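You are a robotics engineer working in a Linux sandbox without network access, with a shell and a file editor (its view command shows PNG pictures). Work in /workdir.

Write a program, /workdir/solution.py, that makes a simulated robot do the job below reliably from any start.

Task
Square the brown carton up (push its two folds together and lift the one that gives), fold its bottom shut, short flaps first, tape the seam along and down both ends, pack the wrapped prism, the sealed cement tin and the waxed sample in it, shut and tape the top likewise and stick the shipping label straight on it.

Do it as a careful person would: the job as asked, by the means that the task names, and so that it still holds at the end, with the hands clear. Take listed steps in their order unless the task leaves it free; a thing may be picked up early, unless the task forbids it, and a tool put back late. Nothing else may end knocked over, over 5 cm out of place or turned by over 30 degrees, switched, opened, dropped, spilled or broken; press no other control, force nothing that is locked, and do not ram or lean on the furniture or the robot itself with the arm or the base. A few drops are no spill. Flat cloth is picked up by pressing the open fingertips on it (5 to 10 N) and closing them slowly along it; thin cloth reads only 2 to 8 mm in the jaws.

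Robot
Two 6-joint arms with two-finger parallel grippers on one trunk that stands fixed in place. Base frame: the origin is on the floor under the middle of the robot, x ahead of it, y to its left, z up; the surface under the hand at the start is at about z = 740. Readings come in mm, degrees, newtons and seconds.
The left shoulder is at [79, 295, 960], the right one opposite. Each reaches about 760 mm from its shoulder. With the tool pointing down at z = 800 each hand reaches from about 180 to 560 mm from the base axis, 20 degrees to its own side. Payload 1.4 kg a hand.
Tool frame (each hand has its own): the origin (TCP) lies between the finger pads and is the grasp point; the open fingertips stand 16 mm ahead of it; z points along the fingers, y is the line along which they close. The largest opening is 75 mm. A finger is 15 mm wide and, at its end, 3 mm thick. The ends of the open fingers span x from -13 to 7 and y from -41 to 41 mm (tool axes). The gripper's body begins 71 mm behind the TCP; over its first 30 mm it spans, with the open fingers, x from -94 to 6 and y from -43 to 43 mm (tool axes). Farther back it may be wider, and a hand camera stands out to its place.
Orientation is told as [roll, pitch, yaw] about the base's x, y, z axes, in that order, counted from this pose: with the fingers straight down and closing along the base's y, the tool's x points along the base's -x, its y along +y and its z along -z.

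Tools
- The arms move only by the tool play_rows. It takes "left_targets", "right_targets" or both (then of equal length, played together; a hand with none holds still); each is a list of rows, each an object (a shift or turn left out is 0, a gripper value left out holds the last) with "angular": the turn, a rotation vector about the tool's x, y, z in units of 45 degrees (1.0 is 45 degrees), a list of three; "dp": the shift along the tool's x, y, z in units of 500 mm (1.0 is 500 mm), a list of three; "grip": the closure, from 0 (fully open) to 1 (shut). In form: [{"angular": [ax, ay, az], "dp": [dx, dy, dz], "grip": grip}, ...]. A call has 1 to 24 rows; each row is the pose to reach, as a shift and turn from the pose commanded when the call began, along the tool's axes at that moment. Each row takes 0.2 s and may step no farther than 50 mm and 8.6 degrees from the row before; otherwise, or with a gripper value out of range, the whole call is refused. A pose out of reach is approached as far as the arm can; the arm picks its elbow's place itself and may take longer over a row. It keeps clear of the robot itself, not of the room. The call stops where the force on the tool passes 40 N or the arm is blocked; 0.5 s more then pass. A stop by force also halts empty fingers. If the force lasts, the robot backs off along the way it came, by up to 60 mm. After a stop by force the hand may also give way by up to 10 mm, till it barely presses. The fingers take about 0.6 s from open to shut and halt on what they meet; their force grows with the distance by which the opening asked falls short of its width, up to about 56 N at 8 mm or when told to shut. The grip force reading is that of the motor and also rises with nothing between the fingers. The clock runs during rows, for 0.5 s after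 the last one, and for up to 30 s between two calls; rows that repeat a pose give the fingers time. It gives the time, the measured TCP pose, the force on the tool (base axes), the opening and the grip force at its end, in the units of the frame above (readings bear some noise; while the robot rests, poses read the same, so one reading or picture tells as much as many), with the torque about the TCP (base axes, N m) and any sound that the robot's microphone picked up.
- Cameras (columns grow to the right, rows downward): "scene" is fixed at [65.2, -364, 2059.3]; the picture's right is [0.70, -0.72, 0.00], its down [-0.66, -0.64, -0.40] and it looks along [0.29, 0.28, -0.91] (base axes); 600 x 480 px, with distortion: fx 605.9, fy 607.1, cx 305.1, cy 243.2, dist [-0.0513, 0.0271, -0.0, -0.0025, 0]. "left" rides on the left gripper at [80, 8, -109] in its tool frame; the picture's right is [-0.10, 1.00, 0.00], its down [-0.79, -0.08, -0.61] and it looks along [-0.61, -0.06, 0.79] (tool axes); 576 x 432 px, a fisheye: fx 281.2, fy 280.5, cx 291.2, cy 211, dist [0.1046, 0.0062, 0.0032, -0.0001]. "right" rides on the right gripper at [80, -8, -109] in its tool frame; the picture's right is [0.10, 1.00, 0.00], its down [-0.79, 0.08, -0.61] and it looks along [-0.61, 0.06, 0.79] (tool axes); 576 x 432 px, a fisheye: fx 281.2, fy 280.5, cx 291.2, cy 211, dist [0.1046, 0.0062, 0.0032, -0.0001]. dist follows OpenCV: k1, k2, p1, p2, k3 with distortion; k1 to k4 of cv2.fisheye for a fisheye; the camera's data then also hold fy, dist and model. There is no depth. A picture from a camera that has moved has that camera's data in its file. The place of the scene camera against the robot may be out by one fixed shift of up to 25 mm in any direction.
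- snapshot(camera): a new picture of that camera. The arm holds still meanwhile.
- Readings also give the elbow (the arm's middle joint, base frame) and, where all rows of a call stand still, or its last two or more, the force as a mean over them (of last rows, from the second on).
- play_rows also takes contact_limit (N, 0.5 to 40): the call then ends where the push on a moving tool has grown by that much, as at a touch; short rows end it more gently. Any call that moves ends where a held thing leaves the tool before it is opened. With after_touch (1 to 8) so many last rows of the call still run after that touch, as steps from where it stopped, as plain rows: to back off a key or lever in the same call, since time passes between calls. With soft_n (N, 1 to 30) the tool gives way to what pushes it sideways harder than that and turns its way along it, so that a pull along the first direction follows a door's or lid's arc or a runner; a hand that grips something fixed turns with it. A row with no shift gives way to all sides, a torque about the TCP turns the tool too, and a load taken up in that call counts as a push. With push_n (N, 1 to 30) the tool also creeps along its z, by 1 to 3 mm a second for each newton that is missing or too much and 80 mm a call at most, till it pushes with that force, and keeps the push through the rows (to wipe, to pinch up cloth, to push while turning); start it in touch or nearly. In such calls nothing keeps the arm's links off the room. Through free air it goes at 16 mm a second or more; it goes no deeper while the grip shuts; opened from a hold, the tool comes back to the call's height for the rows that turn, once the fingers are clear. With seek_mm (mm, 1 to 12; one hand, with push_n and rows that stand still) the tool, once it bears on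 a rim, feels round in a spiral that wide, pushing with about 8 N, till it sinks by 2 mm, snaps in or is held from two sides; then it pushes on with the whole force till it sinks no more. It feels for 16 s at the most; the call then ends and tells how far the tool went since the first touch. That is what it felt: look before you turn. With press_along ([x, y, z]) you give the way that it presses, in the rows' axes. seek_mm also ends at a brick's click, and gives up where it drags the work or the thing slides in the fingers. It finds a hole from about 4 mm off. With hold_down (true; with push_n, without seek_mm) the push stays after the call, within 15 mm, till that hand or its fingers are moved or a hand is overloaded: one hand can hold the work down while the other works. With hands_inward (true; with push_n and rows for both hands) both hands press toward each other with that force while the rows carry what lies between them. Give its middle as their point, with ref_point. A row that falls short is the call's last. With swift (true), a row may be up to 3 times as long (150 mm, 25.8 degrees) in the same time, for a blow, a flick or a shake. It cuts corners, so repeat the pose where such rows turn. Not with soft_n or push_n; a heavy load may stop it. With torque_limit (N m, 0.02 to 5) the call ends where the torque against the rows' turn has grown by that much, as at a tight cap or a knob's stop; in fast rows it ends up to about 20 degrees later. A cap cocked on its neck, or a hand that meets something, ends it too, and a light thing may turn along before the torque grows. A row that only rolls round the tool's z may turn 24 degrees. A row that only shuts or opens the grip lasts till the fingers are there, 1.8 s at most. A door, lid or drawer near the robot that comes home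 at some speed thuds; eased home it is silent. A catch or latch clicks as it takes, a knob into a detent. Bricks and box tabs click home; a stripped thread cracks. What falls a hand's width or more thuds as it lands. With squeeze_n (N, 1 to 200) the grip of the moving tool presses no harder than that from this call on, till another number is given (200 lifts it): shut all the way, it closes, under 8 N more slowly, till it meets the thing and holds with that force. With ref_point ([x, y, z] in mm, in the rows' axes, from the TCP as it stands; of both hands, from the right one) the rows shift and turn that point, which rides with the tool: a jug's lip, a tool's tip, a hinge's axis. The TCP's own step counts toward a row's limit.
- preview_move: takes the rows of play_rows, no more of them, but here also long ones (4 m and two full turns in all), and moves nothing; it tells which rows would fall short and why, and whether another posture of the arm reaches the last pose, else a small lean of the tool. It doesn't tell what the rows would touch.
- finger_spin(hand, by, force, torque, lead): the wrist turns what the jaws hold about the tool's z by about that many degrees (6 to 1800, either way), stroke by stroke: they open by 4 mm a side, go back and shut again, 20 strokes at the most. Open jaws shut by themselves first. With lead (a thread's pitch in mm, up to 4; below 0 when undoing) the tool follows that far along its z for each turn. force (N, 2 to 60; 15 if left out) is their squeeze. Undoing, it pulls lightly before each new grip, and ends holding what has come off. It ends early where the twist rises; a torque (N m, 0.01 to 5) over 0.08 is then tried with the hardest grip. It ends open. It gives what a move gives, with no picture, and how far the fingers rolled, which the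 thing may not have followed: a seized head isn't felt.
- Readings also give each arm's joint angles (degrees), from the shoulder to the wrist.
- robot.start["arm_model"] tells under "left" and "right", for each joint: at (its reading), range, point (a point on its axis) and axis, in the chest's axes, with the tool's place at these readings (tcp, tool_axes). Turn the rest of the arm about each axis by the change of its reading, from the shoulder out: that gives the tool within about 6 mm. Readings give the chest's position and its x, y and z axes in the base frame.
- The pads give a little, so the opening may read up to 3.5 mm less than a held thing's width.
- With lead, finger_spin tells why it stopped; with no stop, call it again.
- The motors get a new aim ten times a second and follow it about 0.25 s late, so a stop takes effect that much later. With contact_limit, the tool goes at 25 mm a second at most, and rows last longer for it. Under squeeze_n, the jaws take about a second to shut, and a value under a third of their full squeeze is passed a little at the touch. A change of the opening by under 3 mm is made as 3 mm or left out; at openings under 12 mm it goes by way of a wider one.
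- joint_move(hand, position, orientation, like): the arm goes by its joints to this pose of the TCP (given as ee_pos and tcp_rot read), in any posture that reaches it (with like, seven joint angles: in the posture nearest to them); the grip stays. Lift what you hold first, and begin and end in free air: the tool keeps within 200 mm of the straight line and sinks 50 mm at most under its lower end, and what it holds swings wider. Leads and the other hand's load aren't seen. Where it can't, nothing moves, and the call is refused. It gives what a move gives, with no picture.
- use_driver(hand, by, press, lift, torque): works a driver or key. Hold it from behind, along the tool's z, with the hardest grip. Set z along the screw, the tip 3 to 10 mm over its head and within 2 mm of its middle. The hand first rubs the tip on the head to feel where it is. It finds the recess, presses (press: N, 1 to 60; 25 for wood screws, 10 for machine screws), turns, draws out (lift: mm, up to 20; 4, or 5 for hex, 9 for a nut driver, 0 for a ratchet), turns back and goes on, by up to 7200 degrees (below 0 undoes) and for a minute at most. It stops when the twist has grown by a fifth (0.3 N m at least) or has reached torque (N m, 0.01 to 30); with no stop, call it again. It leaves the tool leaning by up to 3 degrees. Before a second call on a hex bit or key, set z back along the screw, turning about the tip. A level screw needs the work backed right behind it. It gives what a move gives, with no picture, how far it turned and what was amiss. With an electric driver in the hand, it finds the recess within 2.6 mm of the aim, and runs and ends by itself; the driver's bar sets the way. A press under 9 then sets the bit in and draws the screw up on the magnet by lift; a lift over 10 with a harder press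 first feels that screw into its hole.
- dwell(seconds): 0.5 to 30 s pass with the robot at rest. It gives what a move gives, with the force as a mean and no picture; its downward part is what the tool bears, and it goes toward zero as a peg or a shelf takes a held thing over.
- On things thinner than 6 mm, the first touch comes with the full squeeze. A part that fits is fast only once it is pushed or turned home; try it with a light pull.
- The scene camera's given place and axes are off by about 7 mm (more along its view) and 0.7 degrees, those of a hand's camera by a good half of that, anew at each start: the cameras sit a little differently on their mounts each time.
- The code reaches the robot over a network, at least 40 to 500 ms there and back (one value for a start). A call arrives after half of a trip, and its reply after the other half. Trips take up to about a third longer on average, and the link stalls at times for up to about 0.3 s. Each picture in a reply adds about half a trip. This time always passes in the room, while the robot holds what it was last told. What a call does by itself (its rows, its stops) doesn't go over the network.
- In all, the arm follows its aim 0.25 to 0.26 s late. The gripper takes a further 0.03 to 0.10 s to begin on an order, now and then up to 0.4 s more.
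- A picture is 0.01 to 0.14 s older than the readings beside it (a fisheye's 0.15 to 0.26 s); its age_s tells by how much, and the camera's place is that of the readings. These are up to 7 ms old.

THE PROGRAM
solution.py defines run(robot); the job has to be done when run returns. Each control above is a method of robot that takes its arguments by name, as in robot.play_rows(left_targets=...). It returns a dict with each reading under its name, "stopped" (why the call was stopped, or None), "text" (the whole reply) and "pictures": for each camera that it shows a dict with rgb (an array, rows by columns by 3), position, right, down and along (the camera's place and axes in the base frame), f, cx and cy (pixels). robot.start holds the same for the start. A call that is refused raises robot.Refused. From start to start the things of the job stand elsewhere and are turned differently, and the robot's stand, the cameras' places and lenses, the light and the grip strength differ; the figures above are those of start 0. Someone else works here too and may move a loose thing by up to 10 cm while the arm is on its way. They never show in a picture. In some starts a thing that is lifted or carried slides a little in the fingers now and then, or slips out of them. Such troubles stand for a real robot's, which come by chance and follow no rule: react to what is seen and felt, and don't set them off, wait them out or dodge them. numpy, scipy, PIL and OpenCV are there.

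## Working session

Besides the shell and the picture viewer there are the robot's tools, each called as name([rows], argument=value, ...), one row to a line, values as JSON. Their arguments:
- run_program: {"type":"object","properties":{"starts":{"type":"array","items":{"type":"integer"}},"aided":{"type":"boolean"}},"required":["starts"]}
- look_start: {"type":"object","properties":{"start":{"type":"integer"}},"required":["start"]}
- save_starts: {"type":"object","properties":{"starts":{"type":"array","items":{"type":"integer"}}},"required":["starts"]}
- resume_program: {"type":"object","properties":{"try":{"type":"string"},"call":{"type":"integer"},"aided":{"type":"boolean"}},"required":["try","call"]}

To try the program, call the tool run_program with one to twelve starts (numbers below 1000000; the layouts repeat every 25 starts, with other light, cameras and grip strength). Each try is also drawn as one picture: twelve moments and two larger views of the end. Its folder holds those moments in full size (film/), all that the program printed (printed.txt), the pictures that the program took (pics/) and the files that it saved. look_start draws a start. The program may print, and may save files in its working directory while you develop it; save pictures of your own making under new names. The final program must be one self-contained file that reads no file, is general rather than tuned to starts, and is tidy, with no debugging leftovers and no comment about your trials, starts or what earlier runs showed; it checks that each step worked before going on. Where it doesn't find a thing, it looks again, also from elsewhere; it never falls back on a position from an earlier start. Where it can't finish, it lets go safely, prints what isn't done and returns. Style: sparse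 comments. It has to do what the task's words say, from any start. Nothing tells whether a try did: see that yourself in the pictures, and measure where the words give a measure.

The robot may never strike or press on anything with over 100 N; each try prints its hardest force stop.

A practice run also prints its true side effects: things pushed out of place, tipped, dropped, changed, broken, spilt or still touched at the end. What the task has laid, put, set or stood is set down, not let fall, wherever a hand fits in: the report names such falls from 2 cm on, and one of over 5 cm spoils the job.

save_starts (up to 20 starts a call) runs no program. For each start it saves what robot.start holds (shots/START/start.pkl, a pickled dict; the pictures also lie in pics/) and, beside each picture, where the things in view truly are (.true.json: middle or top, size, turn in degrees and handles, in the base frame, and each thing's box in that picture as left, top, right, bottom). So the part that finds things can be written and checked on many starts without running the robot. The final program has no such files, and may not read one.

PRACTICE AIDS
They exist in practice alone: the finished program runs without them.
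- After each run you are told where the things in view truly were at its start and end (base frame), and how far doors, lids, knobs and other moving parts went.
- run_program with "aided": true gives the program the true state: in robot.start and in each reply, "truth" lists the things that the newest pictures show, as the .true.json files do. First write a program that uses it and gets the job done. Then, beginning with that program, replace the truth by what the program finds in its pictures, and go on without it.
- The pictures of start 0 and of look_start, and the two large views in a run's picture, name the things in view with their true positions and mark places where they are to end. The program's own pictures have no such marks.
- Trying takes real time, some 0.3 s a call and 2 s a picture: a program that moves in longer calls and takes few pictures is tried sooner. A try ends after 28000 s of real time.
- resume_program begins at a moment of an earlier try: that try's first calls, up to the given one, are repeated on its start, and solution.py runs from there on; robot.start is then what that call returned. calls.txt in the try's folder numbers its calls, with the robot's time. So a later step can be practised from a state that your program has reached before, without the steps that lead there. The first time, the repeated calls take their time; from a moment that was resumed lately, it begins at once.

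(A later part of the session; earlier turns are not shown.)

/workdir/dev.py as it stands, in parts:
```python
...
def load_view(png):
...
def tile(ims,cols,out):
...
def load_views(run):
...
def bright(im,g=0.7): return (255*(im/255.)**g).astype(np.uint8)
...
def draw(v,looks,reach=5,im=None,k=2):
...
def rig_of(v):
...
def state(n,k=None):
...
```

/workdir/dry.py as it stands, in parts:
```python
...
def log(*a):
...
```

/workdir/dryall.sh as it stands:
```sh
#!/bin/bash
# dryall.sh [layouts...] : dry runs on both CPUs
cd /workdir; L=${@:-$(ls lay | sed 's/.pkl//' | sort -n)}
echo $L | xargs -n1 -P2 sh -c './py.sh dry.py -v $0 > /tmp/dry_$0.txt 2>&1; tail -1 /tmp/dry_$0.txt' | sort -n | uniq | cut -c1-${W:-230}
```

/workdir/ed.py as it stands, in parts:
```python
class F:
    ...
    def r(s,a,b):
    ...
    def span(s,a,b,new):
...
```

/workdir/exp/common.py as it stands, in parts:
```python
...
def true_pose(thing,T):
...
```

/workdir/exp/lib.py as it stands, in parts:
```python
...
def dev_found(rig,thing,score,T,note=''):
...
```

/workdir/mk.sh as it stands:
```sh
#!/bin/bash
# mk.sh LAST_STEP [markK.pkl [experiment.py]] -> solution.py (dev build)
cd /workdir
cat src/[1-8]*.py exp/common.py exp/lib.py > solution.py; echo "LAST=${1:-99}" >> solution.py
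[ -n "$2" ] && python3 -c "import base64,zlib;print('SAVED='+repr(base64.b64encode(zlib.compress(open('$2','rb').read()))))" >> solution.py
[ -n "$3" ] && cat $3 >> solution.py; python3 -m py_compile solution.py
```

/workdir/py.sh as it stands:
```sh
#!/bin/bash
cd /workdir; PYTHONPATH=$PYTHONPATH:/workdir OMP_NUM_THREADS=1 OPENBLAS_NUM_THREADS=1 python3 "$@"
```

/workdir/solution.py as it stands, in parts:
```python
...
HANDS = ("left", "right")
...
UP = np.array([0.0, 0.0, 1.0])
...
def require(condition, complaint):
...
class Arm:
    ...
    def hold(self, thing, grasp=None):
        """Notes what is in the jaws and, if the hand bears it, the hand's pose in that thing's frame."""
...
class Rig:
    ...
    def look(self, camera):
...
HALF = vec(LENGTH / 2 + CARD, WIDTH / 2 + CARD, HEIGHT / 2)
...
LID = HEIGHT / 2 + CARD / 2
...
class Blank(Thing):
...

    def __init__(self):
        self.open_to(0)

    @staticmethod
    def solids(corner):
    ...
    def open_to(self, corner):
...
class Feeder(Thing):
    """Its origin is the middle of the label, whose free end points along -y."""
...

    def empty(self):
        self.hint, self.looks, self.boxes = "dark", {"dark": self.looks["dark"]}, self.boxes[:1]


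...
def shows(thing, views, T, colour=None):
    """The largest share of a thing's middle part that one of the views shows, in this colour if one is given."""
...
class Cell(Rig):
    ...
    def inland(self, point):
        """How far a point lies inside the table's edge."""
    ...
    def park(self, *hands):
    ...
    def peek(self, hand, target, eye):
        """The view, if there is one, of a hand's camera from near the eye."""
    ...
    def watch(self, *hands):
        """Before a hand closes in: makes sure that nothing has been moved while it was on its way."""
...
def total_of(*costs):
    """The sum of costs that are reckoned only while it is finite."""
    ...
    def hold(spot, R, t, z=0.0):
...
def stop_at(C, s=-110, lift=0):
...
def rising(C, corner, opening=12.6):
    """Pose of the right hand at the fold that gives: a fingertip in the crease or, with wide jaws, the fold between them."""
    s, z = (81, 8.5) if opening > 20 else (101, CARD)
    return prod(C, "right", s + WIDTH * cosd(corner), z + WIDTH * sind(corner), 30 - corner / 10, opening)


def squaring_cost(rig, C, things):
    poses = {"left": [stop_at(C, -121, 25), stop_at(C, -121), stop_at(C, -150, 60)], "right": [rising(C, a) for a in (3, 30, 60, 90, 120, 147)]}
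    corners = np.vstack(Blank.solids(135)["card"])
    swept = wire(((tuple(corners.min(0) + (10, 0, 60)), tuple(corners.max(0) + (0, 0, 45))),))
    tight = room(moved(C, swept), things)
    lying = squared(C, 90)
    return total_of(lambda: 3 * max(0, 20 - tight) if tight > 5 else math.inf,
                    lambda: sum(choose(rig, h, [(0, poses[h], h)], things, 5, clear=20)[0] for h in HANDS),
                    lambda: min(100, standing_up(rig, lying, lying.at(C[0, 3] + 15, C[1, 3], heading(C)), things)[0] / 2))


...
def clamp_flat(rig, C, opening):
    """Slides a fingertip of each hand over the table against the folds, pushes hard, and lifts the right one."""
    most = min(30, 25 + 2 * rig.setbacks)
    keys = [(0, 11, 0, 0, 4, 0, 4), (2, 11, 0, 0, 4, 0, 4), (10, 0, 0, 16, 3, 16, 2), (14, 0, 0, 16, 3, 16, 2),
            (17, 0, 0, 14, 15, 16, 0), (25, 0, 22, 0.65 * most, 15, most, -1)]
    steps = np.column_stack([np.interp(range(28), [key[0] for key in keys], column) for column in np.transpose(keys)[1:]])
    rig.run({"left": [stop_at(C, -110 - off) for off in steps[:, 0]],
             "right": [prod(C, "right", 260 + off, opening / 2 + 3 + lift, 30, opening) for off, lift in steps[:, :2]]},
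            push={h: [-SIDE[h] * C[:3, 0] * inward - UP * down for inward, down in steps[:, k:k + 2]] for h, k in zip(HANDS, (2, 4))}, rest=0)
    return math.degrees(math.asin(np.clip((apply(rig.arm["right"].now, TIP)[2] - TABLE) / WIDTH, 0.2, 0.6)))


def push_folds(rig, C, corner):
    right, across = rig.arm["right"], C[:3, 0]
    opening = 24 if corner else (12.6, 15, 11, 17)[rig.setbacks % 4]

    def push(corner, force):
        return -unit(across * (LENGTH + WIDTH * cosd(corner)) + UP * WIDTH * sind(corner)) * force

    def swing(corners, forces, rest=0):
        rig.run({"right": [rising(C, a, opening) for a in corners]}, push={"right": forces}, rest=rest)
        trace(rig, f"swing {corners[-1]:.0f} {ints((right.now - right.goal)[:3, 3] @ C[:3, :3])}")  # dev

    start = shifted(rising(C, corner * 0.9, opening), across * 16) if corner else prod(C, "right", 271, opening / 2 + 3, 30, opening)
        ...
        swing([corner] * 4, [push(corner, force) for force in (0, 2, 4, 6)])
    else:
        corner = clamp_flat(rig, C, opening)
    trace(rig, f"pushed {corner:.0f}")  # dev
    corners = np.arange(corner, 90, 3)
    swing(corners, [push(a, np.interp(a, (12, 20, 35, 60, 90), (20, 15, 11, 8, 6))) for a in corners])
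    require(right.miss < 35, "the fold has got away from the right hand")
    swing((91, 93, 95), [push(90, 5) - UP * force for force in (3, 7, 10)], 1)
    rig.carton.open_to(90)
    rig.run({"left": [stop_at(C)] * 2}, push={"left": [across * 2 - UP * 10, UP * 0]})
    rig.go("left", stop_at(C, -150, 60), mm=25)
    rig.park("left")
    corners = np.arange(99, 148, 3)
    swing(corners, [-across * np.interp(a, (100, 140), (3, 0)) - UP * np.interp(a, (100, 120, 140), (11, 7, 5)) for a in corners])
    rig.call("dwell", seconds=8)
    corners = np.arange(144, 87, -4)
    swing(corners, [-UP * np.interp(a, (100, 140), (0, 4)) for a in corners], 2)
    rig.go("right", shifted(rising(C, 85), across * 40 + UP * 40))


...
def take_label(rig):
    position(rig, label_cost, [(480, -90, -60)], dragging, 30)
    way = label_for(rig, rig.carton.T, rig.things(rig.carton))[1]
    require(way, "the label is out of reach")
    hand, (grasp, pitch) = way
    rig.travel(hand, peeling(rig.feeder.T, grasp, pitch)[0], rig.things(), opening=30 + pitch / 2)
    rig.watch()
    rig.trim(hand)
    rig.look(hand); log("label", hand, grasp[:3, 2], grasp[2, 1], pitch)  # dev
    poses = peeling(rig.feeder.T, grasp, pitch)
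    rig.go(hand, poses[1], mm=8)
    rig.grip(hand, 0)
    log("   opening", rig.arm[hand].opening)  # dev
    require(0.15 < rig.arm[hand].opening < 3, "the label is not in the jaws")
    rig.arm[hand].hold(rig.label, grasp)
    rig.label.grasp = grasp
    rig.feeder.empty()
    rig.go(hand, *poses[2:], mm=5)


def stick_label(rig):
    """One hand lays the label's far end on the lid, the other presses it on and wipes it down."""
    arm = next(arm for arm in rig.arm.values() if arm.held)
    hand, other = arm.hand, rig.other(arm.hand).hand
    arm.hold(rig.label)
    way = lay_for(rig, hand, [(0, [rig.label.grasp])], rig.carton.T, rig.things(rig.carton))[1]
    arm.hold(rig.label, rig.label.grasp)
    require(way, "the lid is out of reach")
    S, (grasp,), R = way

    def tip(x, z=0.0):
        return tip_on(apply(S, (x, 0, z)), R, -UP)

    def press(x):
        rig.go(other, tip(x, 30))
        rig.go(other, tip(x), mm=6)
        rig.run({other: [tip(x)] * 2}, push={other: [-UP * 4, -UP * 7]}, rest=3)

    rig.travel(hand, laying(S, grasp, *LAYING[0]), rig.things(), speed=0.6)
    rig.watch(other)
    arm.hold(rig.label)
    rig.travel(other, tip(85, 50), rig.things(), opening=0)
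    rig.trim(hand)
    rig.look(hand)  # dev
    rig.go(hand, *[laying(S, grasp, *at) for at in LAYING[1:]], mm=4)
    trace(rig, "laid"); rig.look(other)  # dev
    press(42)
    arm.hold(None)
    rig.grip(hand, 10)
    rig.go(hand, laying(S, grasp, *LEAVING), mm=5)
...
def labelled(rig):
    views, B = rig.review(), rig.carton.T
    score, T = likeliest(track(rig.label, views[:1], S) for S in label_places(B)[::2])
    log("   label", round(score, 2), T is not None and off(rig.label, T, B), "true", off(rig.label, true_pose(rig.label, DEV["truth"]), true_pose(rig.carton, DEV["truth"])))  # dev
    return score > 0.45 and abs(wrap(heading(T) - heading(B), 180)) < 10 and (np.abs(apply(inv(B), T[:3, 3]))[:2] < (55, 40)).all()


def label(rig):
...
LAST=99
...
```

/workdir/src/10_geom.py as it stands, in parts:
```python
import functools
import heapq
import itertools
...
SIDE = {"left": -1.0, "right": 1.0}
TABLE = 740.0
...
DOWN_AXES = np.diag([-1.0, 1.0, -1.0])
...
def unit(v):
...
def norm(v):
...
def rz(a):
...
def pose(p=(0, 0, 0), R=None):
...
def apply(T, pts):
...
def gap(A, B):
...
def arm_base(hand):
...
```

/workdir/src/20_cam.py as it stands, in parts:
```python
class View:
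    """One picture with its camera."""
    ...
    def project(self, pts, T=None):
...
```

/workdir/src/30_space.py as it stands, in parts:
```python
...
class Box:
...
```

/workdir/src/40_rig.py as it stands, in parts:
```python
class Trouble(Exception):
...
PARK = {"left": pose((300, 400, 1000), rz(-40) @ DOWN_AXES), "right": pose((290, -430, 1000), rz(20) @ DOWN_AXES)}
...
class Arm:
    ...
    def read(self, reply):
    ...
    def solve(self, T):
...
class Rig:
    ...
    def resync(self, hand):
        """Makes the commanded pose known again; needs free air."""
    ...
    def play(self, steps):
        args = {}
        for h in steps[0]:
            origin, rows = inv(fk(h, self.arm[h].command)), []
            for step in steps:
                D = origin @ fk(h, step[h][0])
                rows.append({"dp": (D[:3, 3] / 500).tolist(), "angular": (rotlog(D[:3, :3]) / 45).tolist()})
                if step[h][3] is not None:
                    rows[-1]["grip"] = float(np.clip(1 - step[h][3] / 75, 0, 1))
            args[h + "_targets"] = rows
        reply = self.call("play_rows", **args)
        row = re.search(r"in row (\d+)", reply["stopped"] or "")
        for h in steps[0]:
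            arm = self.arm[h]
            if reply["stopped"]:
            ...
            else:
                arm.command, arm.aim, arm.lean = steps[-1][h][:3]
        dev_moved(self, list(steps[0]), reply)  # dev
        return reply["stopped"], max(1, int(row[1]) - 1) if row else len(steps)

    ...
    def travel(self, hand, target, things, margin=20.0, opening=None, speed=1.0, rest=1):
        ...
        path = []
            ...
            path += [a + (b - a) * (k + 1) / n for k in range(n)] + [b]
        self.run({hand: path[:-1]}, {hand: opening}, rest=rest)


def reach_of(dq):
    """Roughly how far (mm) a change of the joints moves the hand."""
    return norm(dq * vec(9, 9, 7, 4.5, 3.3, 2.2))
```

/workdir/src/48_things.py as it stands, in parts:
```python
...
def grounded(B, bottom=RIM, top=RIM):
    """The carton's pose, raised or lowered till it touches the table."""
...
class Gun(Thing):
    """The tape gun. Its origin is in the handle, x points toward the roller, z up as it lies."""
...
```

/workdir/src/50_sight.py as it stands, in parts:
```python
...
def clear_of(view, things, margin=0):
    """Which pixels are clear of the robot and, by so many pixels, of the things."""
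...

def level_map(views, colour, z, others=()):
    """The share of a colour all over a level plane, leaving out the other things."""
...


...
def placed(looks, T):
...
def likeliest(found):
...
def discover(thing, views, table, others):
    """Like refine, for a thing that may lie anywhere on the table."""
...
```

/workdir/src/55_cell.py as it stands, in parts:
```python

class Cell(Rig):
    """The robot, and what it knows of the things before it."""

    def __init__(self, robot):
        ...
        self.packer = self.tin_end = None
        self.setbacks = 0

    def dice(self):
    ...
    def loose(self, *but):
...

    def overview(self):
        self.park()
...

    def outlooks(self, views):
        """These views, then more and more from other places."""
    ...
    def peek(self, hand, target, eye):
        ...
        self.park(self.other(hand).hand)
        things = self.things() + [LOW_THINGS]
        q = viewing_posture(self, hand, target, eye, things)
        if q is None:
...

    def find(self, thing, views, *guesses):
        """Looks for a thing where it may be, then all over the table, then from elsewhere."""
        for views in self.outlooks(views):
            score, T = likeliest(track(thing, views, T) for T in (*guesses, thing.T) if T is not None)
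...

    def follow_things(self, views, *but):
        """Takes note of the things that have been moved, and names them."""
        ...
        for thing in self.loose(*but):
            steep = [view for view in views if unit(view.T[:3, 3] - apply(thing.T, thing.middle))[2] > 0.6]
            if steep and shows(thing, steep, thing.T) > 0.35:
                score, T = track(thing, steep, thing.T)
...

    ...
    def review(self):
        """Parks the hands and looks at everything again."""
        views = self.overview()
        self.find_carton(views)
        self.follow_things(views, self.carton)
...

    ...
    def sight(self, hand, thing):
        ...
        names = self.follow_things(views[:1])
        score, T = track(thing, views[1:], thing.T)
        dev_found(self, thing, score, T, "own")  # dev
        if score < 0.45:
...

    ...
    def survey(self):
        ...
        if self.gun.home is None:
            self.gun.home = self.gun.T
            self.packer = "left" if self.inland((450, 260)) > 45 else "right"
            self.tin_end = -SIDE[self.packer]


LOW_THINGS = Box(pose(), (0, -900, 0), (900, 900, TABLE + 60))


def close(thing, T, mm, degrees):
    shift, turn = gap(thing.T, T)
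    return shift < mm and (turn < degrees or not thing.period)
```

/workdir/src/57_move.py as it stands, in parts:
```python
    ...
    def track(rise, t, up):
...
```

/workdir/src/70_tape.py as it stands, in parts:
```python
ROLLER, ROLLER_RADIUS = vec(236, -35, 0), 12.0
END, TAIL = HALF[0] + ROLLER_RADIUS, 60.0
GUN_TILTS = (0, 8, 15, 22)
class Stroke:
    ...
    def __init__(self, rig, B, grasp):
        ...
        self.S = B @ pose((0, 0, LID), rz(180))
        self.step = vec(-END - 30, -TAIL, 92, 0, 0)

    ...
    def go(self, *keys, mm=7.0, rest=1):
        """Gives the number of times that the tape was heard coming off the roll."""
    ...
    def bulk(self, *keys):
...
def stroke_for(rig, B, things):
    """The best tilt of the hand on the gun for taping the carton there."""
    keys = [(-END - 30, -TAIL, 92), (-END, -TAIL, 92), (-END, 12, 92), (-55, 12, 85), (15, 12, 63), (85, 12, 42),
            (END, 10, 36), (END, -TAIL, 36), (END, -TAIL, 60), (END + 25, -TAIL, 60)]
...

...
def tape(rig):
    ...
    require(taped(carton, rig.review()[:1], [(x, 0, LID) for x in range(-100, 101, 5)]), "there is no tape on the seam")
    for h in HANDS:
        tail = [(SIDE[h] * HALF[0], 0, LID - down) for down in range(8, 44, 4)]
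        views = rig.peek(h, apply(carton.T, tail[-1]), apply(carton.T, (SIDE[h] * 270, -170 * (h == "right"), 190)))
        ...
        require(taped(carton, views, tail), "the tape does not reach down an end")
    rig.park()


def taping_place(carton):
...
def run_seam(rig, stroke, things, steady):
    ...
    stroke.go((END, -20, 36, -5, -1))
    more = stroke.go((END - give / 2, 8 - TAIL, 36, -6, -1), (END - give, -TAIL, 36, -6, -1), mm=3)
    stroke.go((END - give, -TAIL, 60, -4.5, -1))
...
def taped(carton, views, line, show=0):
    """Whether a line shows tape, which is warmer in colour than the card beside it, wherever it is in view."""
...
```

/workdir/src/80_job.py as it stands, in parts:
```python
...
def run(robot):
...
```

View /workdir/v/a.png

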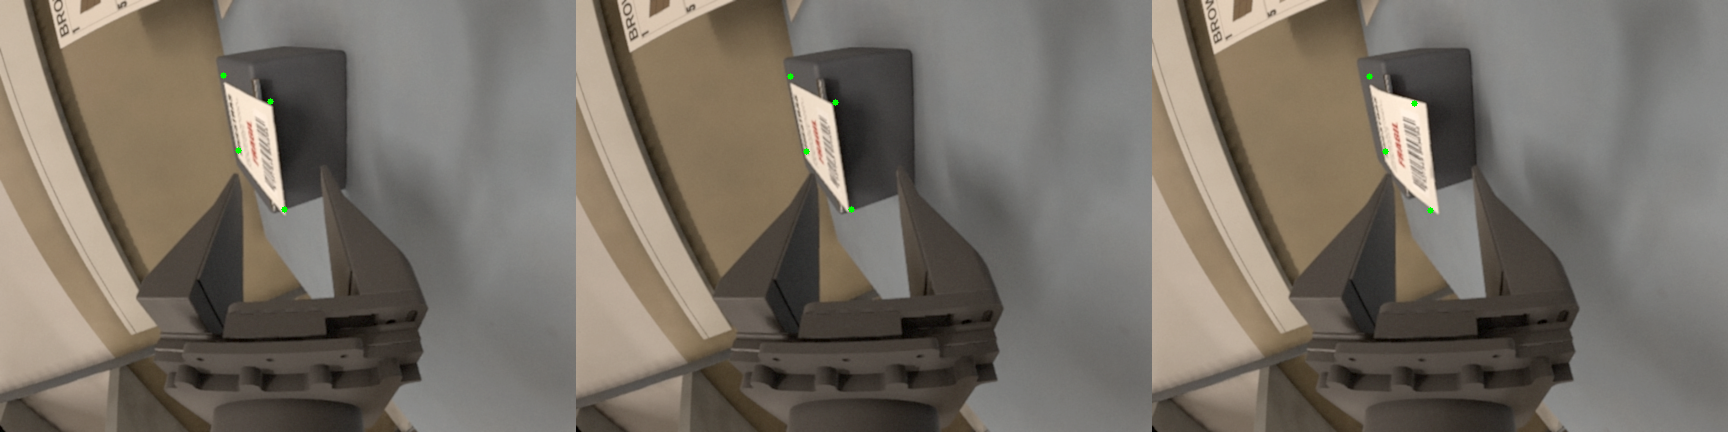

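```bash
cd /workdir && cat ed.py; grep -n "PARK" src/* dry.py exp/drypatch.py | cut -c1-140; cat exp/drypatch.py; sed -n 60,98p src/52_calib.py; grep -l "left the tool" runs/*/log.txt | tr '\n' ' '
```

```text
class F:
    def __init__(s,n):
        import glob; s.p=glob.glob(f'/workdir/src/{n}_*.py')[0] if isinstance(n,int) else n; s.s=open(s.p).read()
    def r(s,a,b):
        assert a in s.s,(s.p,a[:70]); s.s=s.s.replace(a,b); open(s.p,'w').write(s.s); return s
    def span(s,a,b,new):
        i=s.s.index(a); j=s.s.index(b,i+1) if b else len(s.s); s.s=s.s[:i]+new+s.s[j:]; open(s.p,'w').write(s.s); return s
src/40_rig.py:19:PARK = {"left": pose((300, 400, 1000), rz(-40) @ DOWN_AXES), "right": pose((290, -430, 1000), rz(20) @ DOWN_AXES)}
src/55_cell.py:30:        away = [h for h in hands or HANDS if max(gap(self.arm[h].goal, PARK[h])) > 5]
src/55_cell.py:32:            self.travel(h, PARK[h], self.things(), opening=None if self.arm[h].held else 75)
src/55_cell.py:119:        self.go_both(PARK["left"], PARK["right"], mm=40, opening=dict.fromkeys(HANDS, 75))
src/55_cell.py:130:            self.travel(h, PARK[h], things)
src/70_tape.py:167:    rig.travel("left", steady[0] if steady else PARK["left"], things, opening=0 if steady else 75)
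dry.py:32:    for h,a in rig.arm.items(): a.q=a.aim=a.command=a.solve(PARK[h])[0]
    return float(np.median(np.abs(misfit(x))))


def survey_postures(rig, hand, target, things, count=6):
    """Unlike postures from which the hand's camera sees the target."""
    arm, found = rig.arm[hand], []
    things = things + TRUNK + [rig.other(hand).bulk()]
    for tried in range(30000):
        q = rig.rng.uniform((-35, -20, 70, -45, 50, -100), (65, 60, 140, 80, 130, 100))
        T = fk(hand, q)
        sight = target - apply(T, CAMERA_AT[hand])
        if (T[:3, :3].T @ unit(sight) @ unit((-0.45, 0, 0.9)) > cosd(16) and 200 < norm(sight) < 330 + tried / 80
                and sight[2] < -170 and room(arm.balls(q), things) > 35 and rig.unfolded(hand, q)):
            found.append(q)
        if len(found) == 40:
            break
    chosen = [arm.aim]
    while len(chosen) <= min(count, len(found)):
        chosen.append(max(found, key=lambda q: min(norm((q - c) * vec(2, 1.5, 1, 1, 1, 0.5)) for c in chosen)))
    for k in range(1, len(chosen)):
        chosen[k:] = sorted(chosen[k:], key=lambda q: reach_of(q - chosen[k - 1]))
    return chosen[1:]


def viewing_posture(rig, hand, target, eye, things, slack=60.0):
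    """A free posture with the hand's camera near `eye` and the target in the clear part of its picture."""
    arm, options = rig.arm[hand], []
    things = list(things) + TRUNK + [TABLE_TOP, rig.other(hand).bulk()]
    sight = axes((-0.35, 0.04 * SIDE[hand], 0.93), x=(1, 0, 0)).T
    for k in range(400):
        off = rig.rng.normal(0, slack * k / 400, 3)
        R = axes(np.asarray(target) - eye - off, x=(-1, 0, -1)) @ rz(rig.rng.uniform(-130, 130)) @ sight
        q, spare = arm.solve(place(eye + off, R, CAMERA_AT[hand]))
        if spare > 4:
            options.append((norm(off) + 0.04 * reach_of(q - arm.aim) + max(0, 65 - q[2]), k, q))
    for _, _, q in sorted(options):
        if rig.unfolded(hand, q) and room(arm.balls(q), things) > 20:
            return q
    return None
runs/057_start20/log.txt runs/058_start20/log.txt runs/059_start20/log.txt runs/063_start20/log.txt runs/064_start20/log.txt runs/096_start20/log.txt 
```

```bash
cd /workdir && cat > /tmp/e.py <<'E'
from ed import F
F(40).r('''PARK = {"left": pose((300, 400, 1000), rz(-40) @ DOWN_AXES), "right": pose((290, -430, 1000), rz(20) @ DOWN_AXES)}
''','').r('''                arm.command, arm.aim, arm.lean = steps[-1][h][:3]
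''','''                arm.command, arm.aim, arm.lean = steps[-1][h][:3]
                arm.sure &= f"{h} hand out of reach" not in reply["text"]
''').r('''        self.run({hand: path[:-1]}, {hand: opening}, rest=rest)
''','''        self.run({hand: path[:-1]}, {hand: opening}, rest=rest)
        if not arm.sure or arm.miss > 22:
            log("   desync", hand, arm.sure, round(arm.miss))  # dev
            arm.sure = False
            self.resync(hand)
            self.run({hand: list(np.linspace(arm.q, end, 4))}, rest=rest)
''')
F(10).r("import functools\n","import copy\nimport functools\n")
F(50).r('''def level_map(''','''def past(views, thing, others):
    """The views without the other things that may hide the thing, or be taken for it."""
    views = [copy.copy(view) for view in views]
    for view in views:
        far = {t: norm(apply(t.T, t.middle) - view.T[:3, 3]) for t in (thing, *others) if t.T is not None}
        view.clear = clear_of(view, [t for t in others if t.hint == thing.hint or far[t] < far.get(thing, 0)], 1)
    return views


def level_map(''')
F(55).r('''class Cell(Rig):''','''WORK_SPACE = np.array(list(itertools.product(range(340, 581, 80), range(-300, 101, 100), (TABLE, TABLE + 125, TABLE + 250))))
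LOW_THINGS = Box(pose(), (0, -900, 0), (900, 900, TABLE + 60))


def close(thing, T, mm, degrees):
    shift, turn = gap(thing.T, T)
    return shift < mm and (turn < degrees or not thing.period)


def parking(hand, swing):
    """Where a hand waits with its arm swung outward by so many degrees, its camera toward the work."""
    yaw = min(40 if hand == "left" else 20, 90 - swing)
    return pose(arm_base(hand) + rz(-SIDE[hand] * swing) @ (260, 0, 35), rz(SIDE[hand] * yaw) @ DOWN_AXES)


def hidden(points, eye, balls):
    """The share of the points that the balls hide from the eye."""
    rays, to = points - eye, balls[:, :3] - eye
    return (rays @ to.T > np.outer(np.linalg.norm(rays, axis=1), np.sqrt(np.maximum((to ** 2).sum(1) - (balls[:, 3] + 8) ** 2, 0)))).any(1).mean()


class Cell(Rig):''').span('''

LOW_THINGS = Box(pose(), (0, -900, 0), (900, 900, TABLE + 60))


def close(thing, T, mm, degrees):
    shift, turn = gap(thing.T, T)
    return shift < mm and (turn < degrees or not thing.period)
'''[0:2]+'\nLOW_THINGS',None,'\n').r('''        self.setbacks = 0
''','''        self.parks = {"left": parking("left", 22), "right": parking("right", 30)}
        self.setbacks = 0
''').r('PARK[h]','self.parks[h]').r('PARK["left"], PARK["right"]','*self.parks.values()').r('''    def overview(self):''','''    def clear_view(self, scene):
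        """Chooses a parking place for the right hand that leaves the work in the scene camera's view."""
        arm, eye = self.arm["right"], scene.T[:3, 3]

        def cost(swing):
            balls = arm.bulk(arm.solve(parking("right", swing))[0]).balls
            gun = 0 if self.gun.T is None else hidden(apply(self.gun.T, Gun.balls[:, :3]), eye, balls)
            return swing + 400 * hidden(WORK_SPACE, eye, balls) + 120 * gun

        self.parks["right"] = parking("right", min(range(30, 106, 15), key=cost))

    def overview(self):''').r('''        views = self.overview()
        self.tints.update({view.camera''','''        self.clear_view(View(self.robot.start["pictures"]["scene"]))
        views = self.overview()
        self.tints.update({view.camera''').r('''            self.gun.home = self.gun.T
''','''            self.gun.home = self.gun.T
            self.clear_view(views[0])
''').span('''        for views in self.outlooks(views):''','''    def follow_things''','''        best = (0.0, None)
        for k, views in enumerate(self.outlooks(views)):
            views = past(views, thing, self.loose(thing))
            score, T = likeliest(track(thing, views, T) for T in (*guesses, thing.T) if T is not None)
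            if score < 0.5:
                score, T = likeliest([(score, T), discover(thing, views, self.table, self.loose(thing))])
            dev_found(self, thing, score, T)  # dev
            best = likeliest([best, (score, T)])
            if best[0] > 0.5 - 0.01 * k:
                thing.T = best[1]
                return
        raise Trouble(f"the {thing.name} is not to be found")

''').r('''            steep = [view for view in views if unit(view.T[:3, 3] - apply(thing.T, thing.middle))[2] > 0.6]
''','''            steep = past([view for view in views if unit(view.T[:3, 3] - apply(thing.T, thing.middle))[2] > 0.6], thing, self.loose(thing))
''').r('''        score, T = track(thing, views[1:], thing.T)
''','''        views = past(views, thing, self.loose(thing))
        score, T = track(thing, views[1:], thing.T)
''')
F(70).r('PARK["left"]','rig.parks["left"]')
F('/workdir/dry.py').r('PARK[h]','rig.parks[h]').r("    for h,a in rig.arm.items(): a.q=","    if name.isdigit(): rig.clear_view(load_view(f'shots/{name}/pics/000_scene.png'))\n    for h,a in rig.arm.items(): a.q=")
E
python3 /tmp/e.py 2>&1 || PYTHONPATH=/workdir python3 /tmp/e.py; tail -12 src/55_cell.py; head -8 src/55_cell.py
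```

```text
        views = self.overview()
        self.find_carton(views)
        for thing in (self.leaflet, self.gun, self.feeder, *self.items[::-1]):
            if thing in self.items and thing in self.loose() and track(thing, views, thing.T)[0] < 0.5:
                self.look_inside(thing)
            if thing.loose:
                self.find(thing, views)
        if self.gun.home is None:
            self.gun.home = self.gun.T
            self.clear_view(views[0])
            self.packer = "left" if self.inland((450, 260)) > 45 else "right"
            self.tin_end = -SIDE[self.packer]


WORK_SPACE = np.array(list(itertools.product(range(340, 581, 80), range(-300, 101, 100), (TABLE, TABLE + 125, TABLE + 250))))
LOW_THINGS = Box(pose(), (0, -900, 0), (900, 900, TABLE + 60))


def close(thing, T, mm, degrees):
    shift, turn = gap(thing.T, T)
```

```bash
cd /workdir && cat > /tmp/e.py <<'E'
from ed import F
F(60).r("(81, 8.5) if opening > 20","(66, 10) if opening > 20").r('''    opening = 24 if corner else (12.6, 15, 11, 17)[rig.setbacks % 4]
''','''    opening = 45 if corner else (12.6, 14, 11.3)[rig.carton.tries % 3]
''').r('''    most = min(30, 25 + 2 * rig.setbacks)
''','''    most = min(30, 25 + 2 * rig.carton.tries)
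    rig.carton.tries += 1
''').r('''    rig.carton.open_to(90)
    rig.run({"left": [stop_at(C)] * 2}''','''    rig.carton.open_to(90)
    if (right.now - right.goal)[2, 3] < -12:
        corners = np.arange(90, 25, -4)
        swing(corners, [push(a, np.interp(a, (40, 90), (0, 5))) for a in corners])
        raise Trouble("the right hand has slipped off the fold")
    rig.run({"left": [stop_at(C)] * 2}''').r('''    corners = np.arange(99, 148, 3)
    swing(corners, [-across * np.interp(a, (100, 140), (3, 0)) - UP * np.interp(a, (100, 120, 140), (11, 7, 5)) for a in corners])
''','''    for corners in np.array_split(np.arange(99, 148, 3), 4):
        swing(corners, [-across * np.interp(a, (100, 125), (2.5, 0)) - UP * np.interp(a, (100, 120, 140), (11, 8, 6)) for a in corners])
        require((right.now - right.goal)[2, 3] > -14, "the right hand has slipped off the fold")
''').r('''    return total_of(lambda: 3 * max(0, 20 - tight) if tight > 5 else math.inf,
''','''    return total_of(lambda: 3 * max(0, 20 - tight) + max(0, 30 - rig.inland(apply(C, (-121, 0, 0)))) if tight > 5 else math.inf,
''')
F(48).r('''    def __init__(self):
        self.open_to(0)
''','''    def __init__(self):
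        self.tries = 0
        self.open_to(0)
''')
F(70).r("END, TAIL = HALF[0] + ROLLER_RADIUS, 60.0","END, FIRST, LAST = HALF[0] + ROLLER_RADIUS, -56.0, -44.0".replace("LAST","CUT"))
import re
f=F(70); s=f.s
s=s.replace("-END - 30, -TAIL","-END - 30, FIRST").replace("-END, -TAIL","-END, FIRST").replace("8 - TAIL","CUT + 6").replace("-TAIL","CUT")
open(f.p,'w').write(s)
F(70).span('''    for h in HANDS:
        tail =''','''    rig.park()

''','''    tail = [(-HALF[0], 0, LID - down) for down in range(8, 44, 4)]
    views = rig.peek("left", apply(carton.T, tail[-1]), apply(carton.T, (-270, 0, 190)))
    taped(carton, views, [(-HALF[0], 0, LID - down) for down in range(5, 100, 10)], 1)  # dev
    require(taped(carton, views, tail), "the tape does not reach down the second end")
''')
F(74).r('''    require(0.15 < rig.arm[hand].opening < 3, "the label is not in the jaws")
''','''    require(rig.arm[hand].opening < 3, "the jaws have not shut on the label")
''').r('''    rig.label.grasp = grasp
    rig.feeder.empty()
    rig.go(hand, *poses[2:], mm=5)
''','''    rig.label.grasp = grasp
    rig.go(hand, *poses[2:], mm=5)


def confirm_taken(rig, views):
    """Makes sure that the label has left the feeder."""
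    feeder = rig.feeder
    waiting = shows(Feeder(), past(views, feeder, rig.loose(feeder)), feeder.T, "white") > 0.45
    log("   on feeder", round(shows(Feeder(), past(views, feeder, rig.loose(feeder)), feeder.T, "white"), 2))  # dev
    if waiting:
        rig.label.grasp = None
        for arm in rig.arm.values():
            arm.hold(None)
    feeder.show_label(waiting)
    require(not waiting, "the label is still on the feeder")
''').r('''    rig.watch(other)
    arm.hold(rig.label)
''','''    confirm_taken(rig, [rig.look("scene")])
    rig.watch(other)
    arm.hold(rig.label)
''').r('''    score, T = likeliest(track(rig.label''','''    confirm_taken(rig, views)
    score, T = likeliest(track(rig.label''').r("< (55, 40))","< (60, 46))")
F(48).r('''    def empty(self):
        self.hint, self.looks, self.boxes = "dark", {"dark": self.looks["dark"]}, self.boxes[:1]
''','''    def show_label(self, there):
        self.hint = "white" if there else "dark"
        self.looks = {colour: Feeder.looks[colour] for colour in (self.hint, "dark")}
''')
E
python3 /tmp/e.py; grep -n "TAIL\|CUT" src/70_tape.py | cut -c1-150; tail -20 solution.py | cut -c1-200
```

```text
4:END, FIRST, CUT = HALF[0] + ROLLER_RADIUS, -56.0, -44.0
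55:            (END, 10, 36), (END, CUT, 36), (END, CUT, 60), (END + 25, CUT, 60)]
66:    ending = stroke.bulk((85, 12, 42), (END, CUT, 36), (END + 20, CUT, 60))
177:    more = stroke.go((END - give / 2, CUT + 6, 36, -6, -1), (END - give, CUT, 36, -6, -1), mm=3)
178:    stroke.go((END - give, CUT, 60, -4.5, -1))
179:    stroke.go((END - give, CUT, 60, 0, 0), (END + 25, CUT, 60, 0, 0))
        x=thaw(rig,zlib.decompress(base64.b64decode(SAVED))); first,DEV['n']=x['k'],x['n']
        if 'left_ee_pos' in robot.start:
            for a in rig.arm.values(): a.read(robot.start)
    try:
        if 'main' in globals(): main(rig)
        else:
          for k,(name,step) in list(enumerate(STEPS))[first:]:
            open(f'mark{k}.pkl','wb').write(freeze(rig,k=k,n=DEV['n'])); DEV['step']=k
            log(f"== {k} {name} #{DEV['n']} t{DEV['clock']:.0f} cpu{time.process_time():.0f}",*([f"th {truth_box(DEV['truth'])[1]:.0f}",flaps(DEV['truth'])] if k>2 and DEV['aided'] else []))
            if k>LAST: break
            if not attempt(rig,step): log('FAILED',name); attempt(rig,let_go); break
          else: log('DONE',f"#{DEV['n']} t{DEV['clock']:.0f}")
    except Exception: log(traceback.format_exc()[-900:])
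    open('views.z','wb').write(zlib.compress(pickle.dumps(DEV['views']),1))
LAST=99
_tape=tape
def tape2(rig):
    global TAIL
    TAIL=40. if rig.carton.lower==OPEN and rig.gun.home[1,3]<-560 else 60.; log('TAIL',TAIL); _tape(rig)
STEPS[5]=(STEPS[5][0],tape2); STEPS[12]=(STEPS[12][0],tape2)
```

```bash
cd /workdir && python3 - <<'E'
from ed import F
F('/workdir/exp/common.py').r("    return extra\n","    if isinstance(rig.carton,Blank) and not hasattr(rig.carton,'tries'): rig.carton.tries=0\n    return extra\n")
E
cat > exp/reg.py <<'E'
exec(open('/workdir/dev.py').read())
import collections
for run in sys.argv[1:]:
    V=load_views(run); S=collections.defaultdict(list)
    for k in range(len(V)-2):
        W=V[k:k+3]
        if [v.camera for v in W]==['scene','left','right'] and W[0].step>=1:
            rig=rig_of(W[0]); N={}
            for v in W: v.tints=rig.tints; N.update(v.truth)
            if W[0].openings['left']<70: continue
            for t in rig.loose():
                P=true_pose(t,N)
                if P is not None and t is rig.carton: t.T=P if isinstance(t,Blank) else grounded(P,t.bottom,t.top)
            for t in rig.loose():
                if isinstance(t,Blank): continue
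                a=track(t,W,t.T); b=track(t,past(W,t,rig.loose(t)),t.T); S[t.name].append((a[0],b[0],gap(a[1],b[1])[0]))
            for v in W: v.shares={}; del v.rgb
    print(run,*[f"{n[-6:]} {np.min(s,0)[0]:.2f}>{np.min(s,0)[1]:.2f} m{np.median(s,0)[1]:.2f} d{np.max(s,0)[2]:.0f};" for n,s in S.items()])
E
./py.sh exp/reg.py 109_start15 109_start7 & ./py.sh exp/reg.py 108_start0 109_start8 108_start6; wait
```

```text
109_start15 eaflet 0.77>0.80 m0.89 d0; pe gun 0.91>0.76 m0.94 d1; feeder 0.38>0.43 m0.53 d0;  prism 0.39>0.75 m0.83 d1; nt tin 0.48>0.60 m0.87 d0; sample 0.41>0.00 m0.70 d135; carton 0.00>0.00 m0.66 d2;
109_start7 eaflet 0.74>0.75 m0.78 d0; pe gun 0.78>0.83 m0.88 d0; feeder 0.41>0.42 m0.63 d1;  prism 0.39>0.79 m0.84 d0; nt tin 0.53>0.76 m0.79 d0; sample 0.31>0.74 m0.80 d1; carton 0.70>0.69 m0.90 d0;
108_start0 eaflet 0.85>0.92 m0.96 d0; pe gun 0.43>0.52 m0.77 d2; feeder 0.40>0.47 m0.55 d1;  prism 0.55>0.78 m0.89 d0; nt tin 0.30>0.69 m0.85 d1; sample 0.49>0.69 m0.81 d1; carton 0.64>0.64 m0.71 d0;
109_start8 eaflet 0.90>0.91 m0.93 d0; pe gun 0.84>0.89 m0.93 d0; feeder 0.48>0.50 m0.55 d0;  prism 0.58>0.72 m0.78 d1; nt tin 0.75>0.75 m0.92 d0; sample 0.43>0.63 m0.78 d1; carton 0.66>0.67 m0.79 d0;
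108_start6 eaflet 0.82>0.82 m0.86 d0; pe gun 0.00>0.00 m0.00 d2; feeder 0.37>0.58 m0.62 d0;  prism 0.91>0.90 m0.93 d0; nt tin 0.49>0.84 m0.91 d1; sample 0.68>0.78 m0.82 d0; carton 0.67>0.67 m0.85 d1;
```

```bash
cd /workdir && cat > /tmp/a.py <<'E'
exec(open('/workdir/dev.py').read())
ims=[]
for run in ('109_start8','108_start0','108_start6'):
    V=load_views(run); c=0
    for v in V:
        if v.step in (1,6) and v.camera!='right' and c<2:
            rig=rig_of(V[-1]) if 0 else state(run,2); v.tints=rig.tints; c+=1
            im=draw(v,placed(rig.feeder.looks,rig.feeder.T),k=3); p=(v.project(rig.feeder.T[:3,3]-(0,0,30))*3).astype(int); im=np.pad(im,((200,200),(200,200),(0,0)))
            ims.append(bright(im[p[1]+200-130:p[1]+200+130,p[0]+200-130:p[0]+200+130]))
tile(ims,6,'/workdir/v/a.png')
E
./py.sh /tmp/a.py 2>&1 | tail -12
```

```text
(no output)
```

View /workdir/v/a.png

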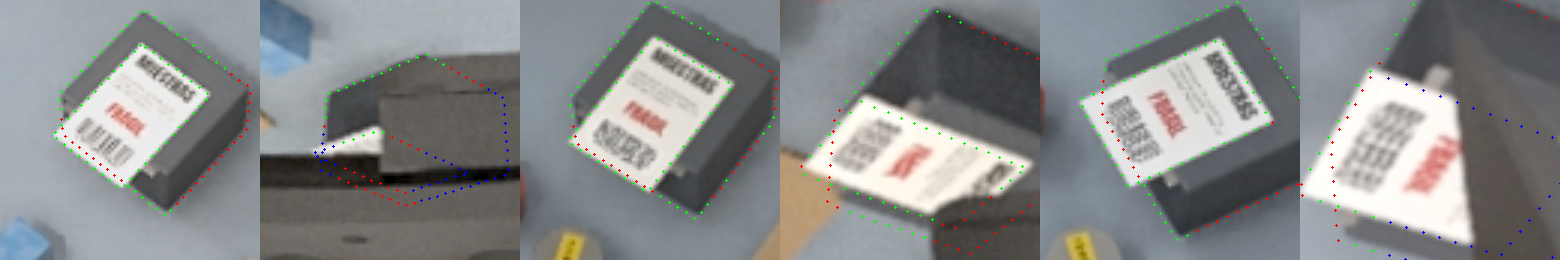

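```bash
cd /workdir && python3 - <<'E'
from ed import F
F(55).r("            if best[0] > 0.5 - 0.01 * k:","            if best[0] > 0.5 - 0.01 * k or (best[0] > 0.4 and thing.T is not None and close(thing, best[1], 8, 4)):")
E
W=200 ./dryall.sh 4 11 13 15; ./mk.sh 99
```

```text
AttributeError: 'NoneType' object has no attribute 'T'
```

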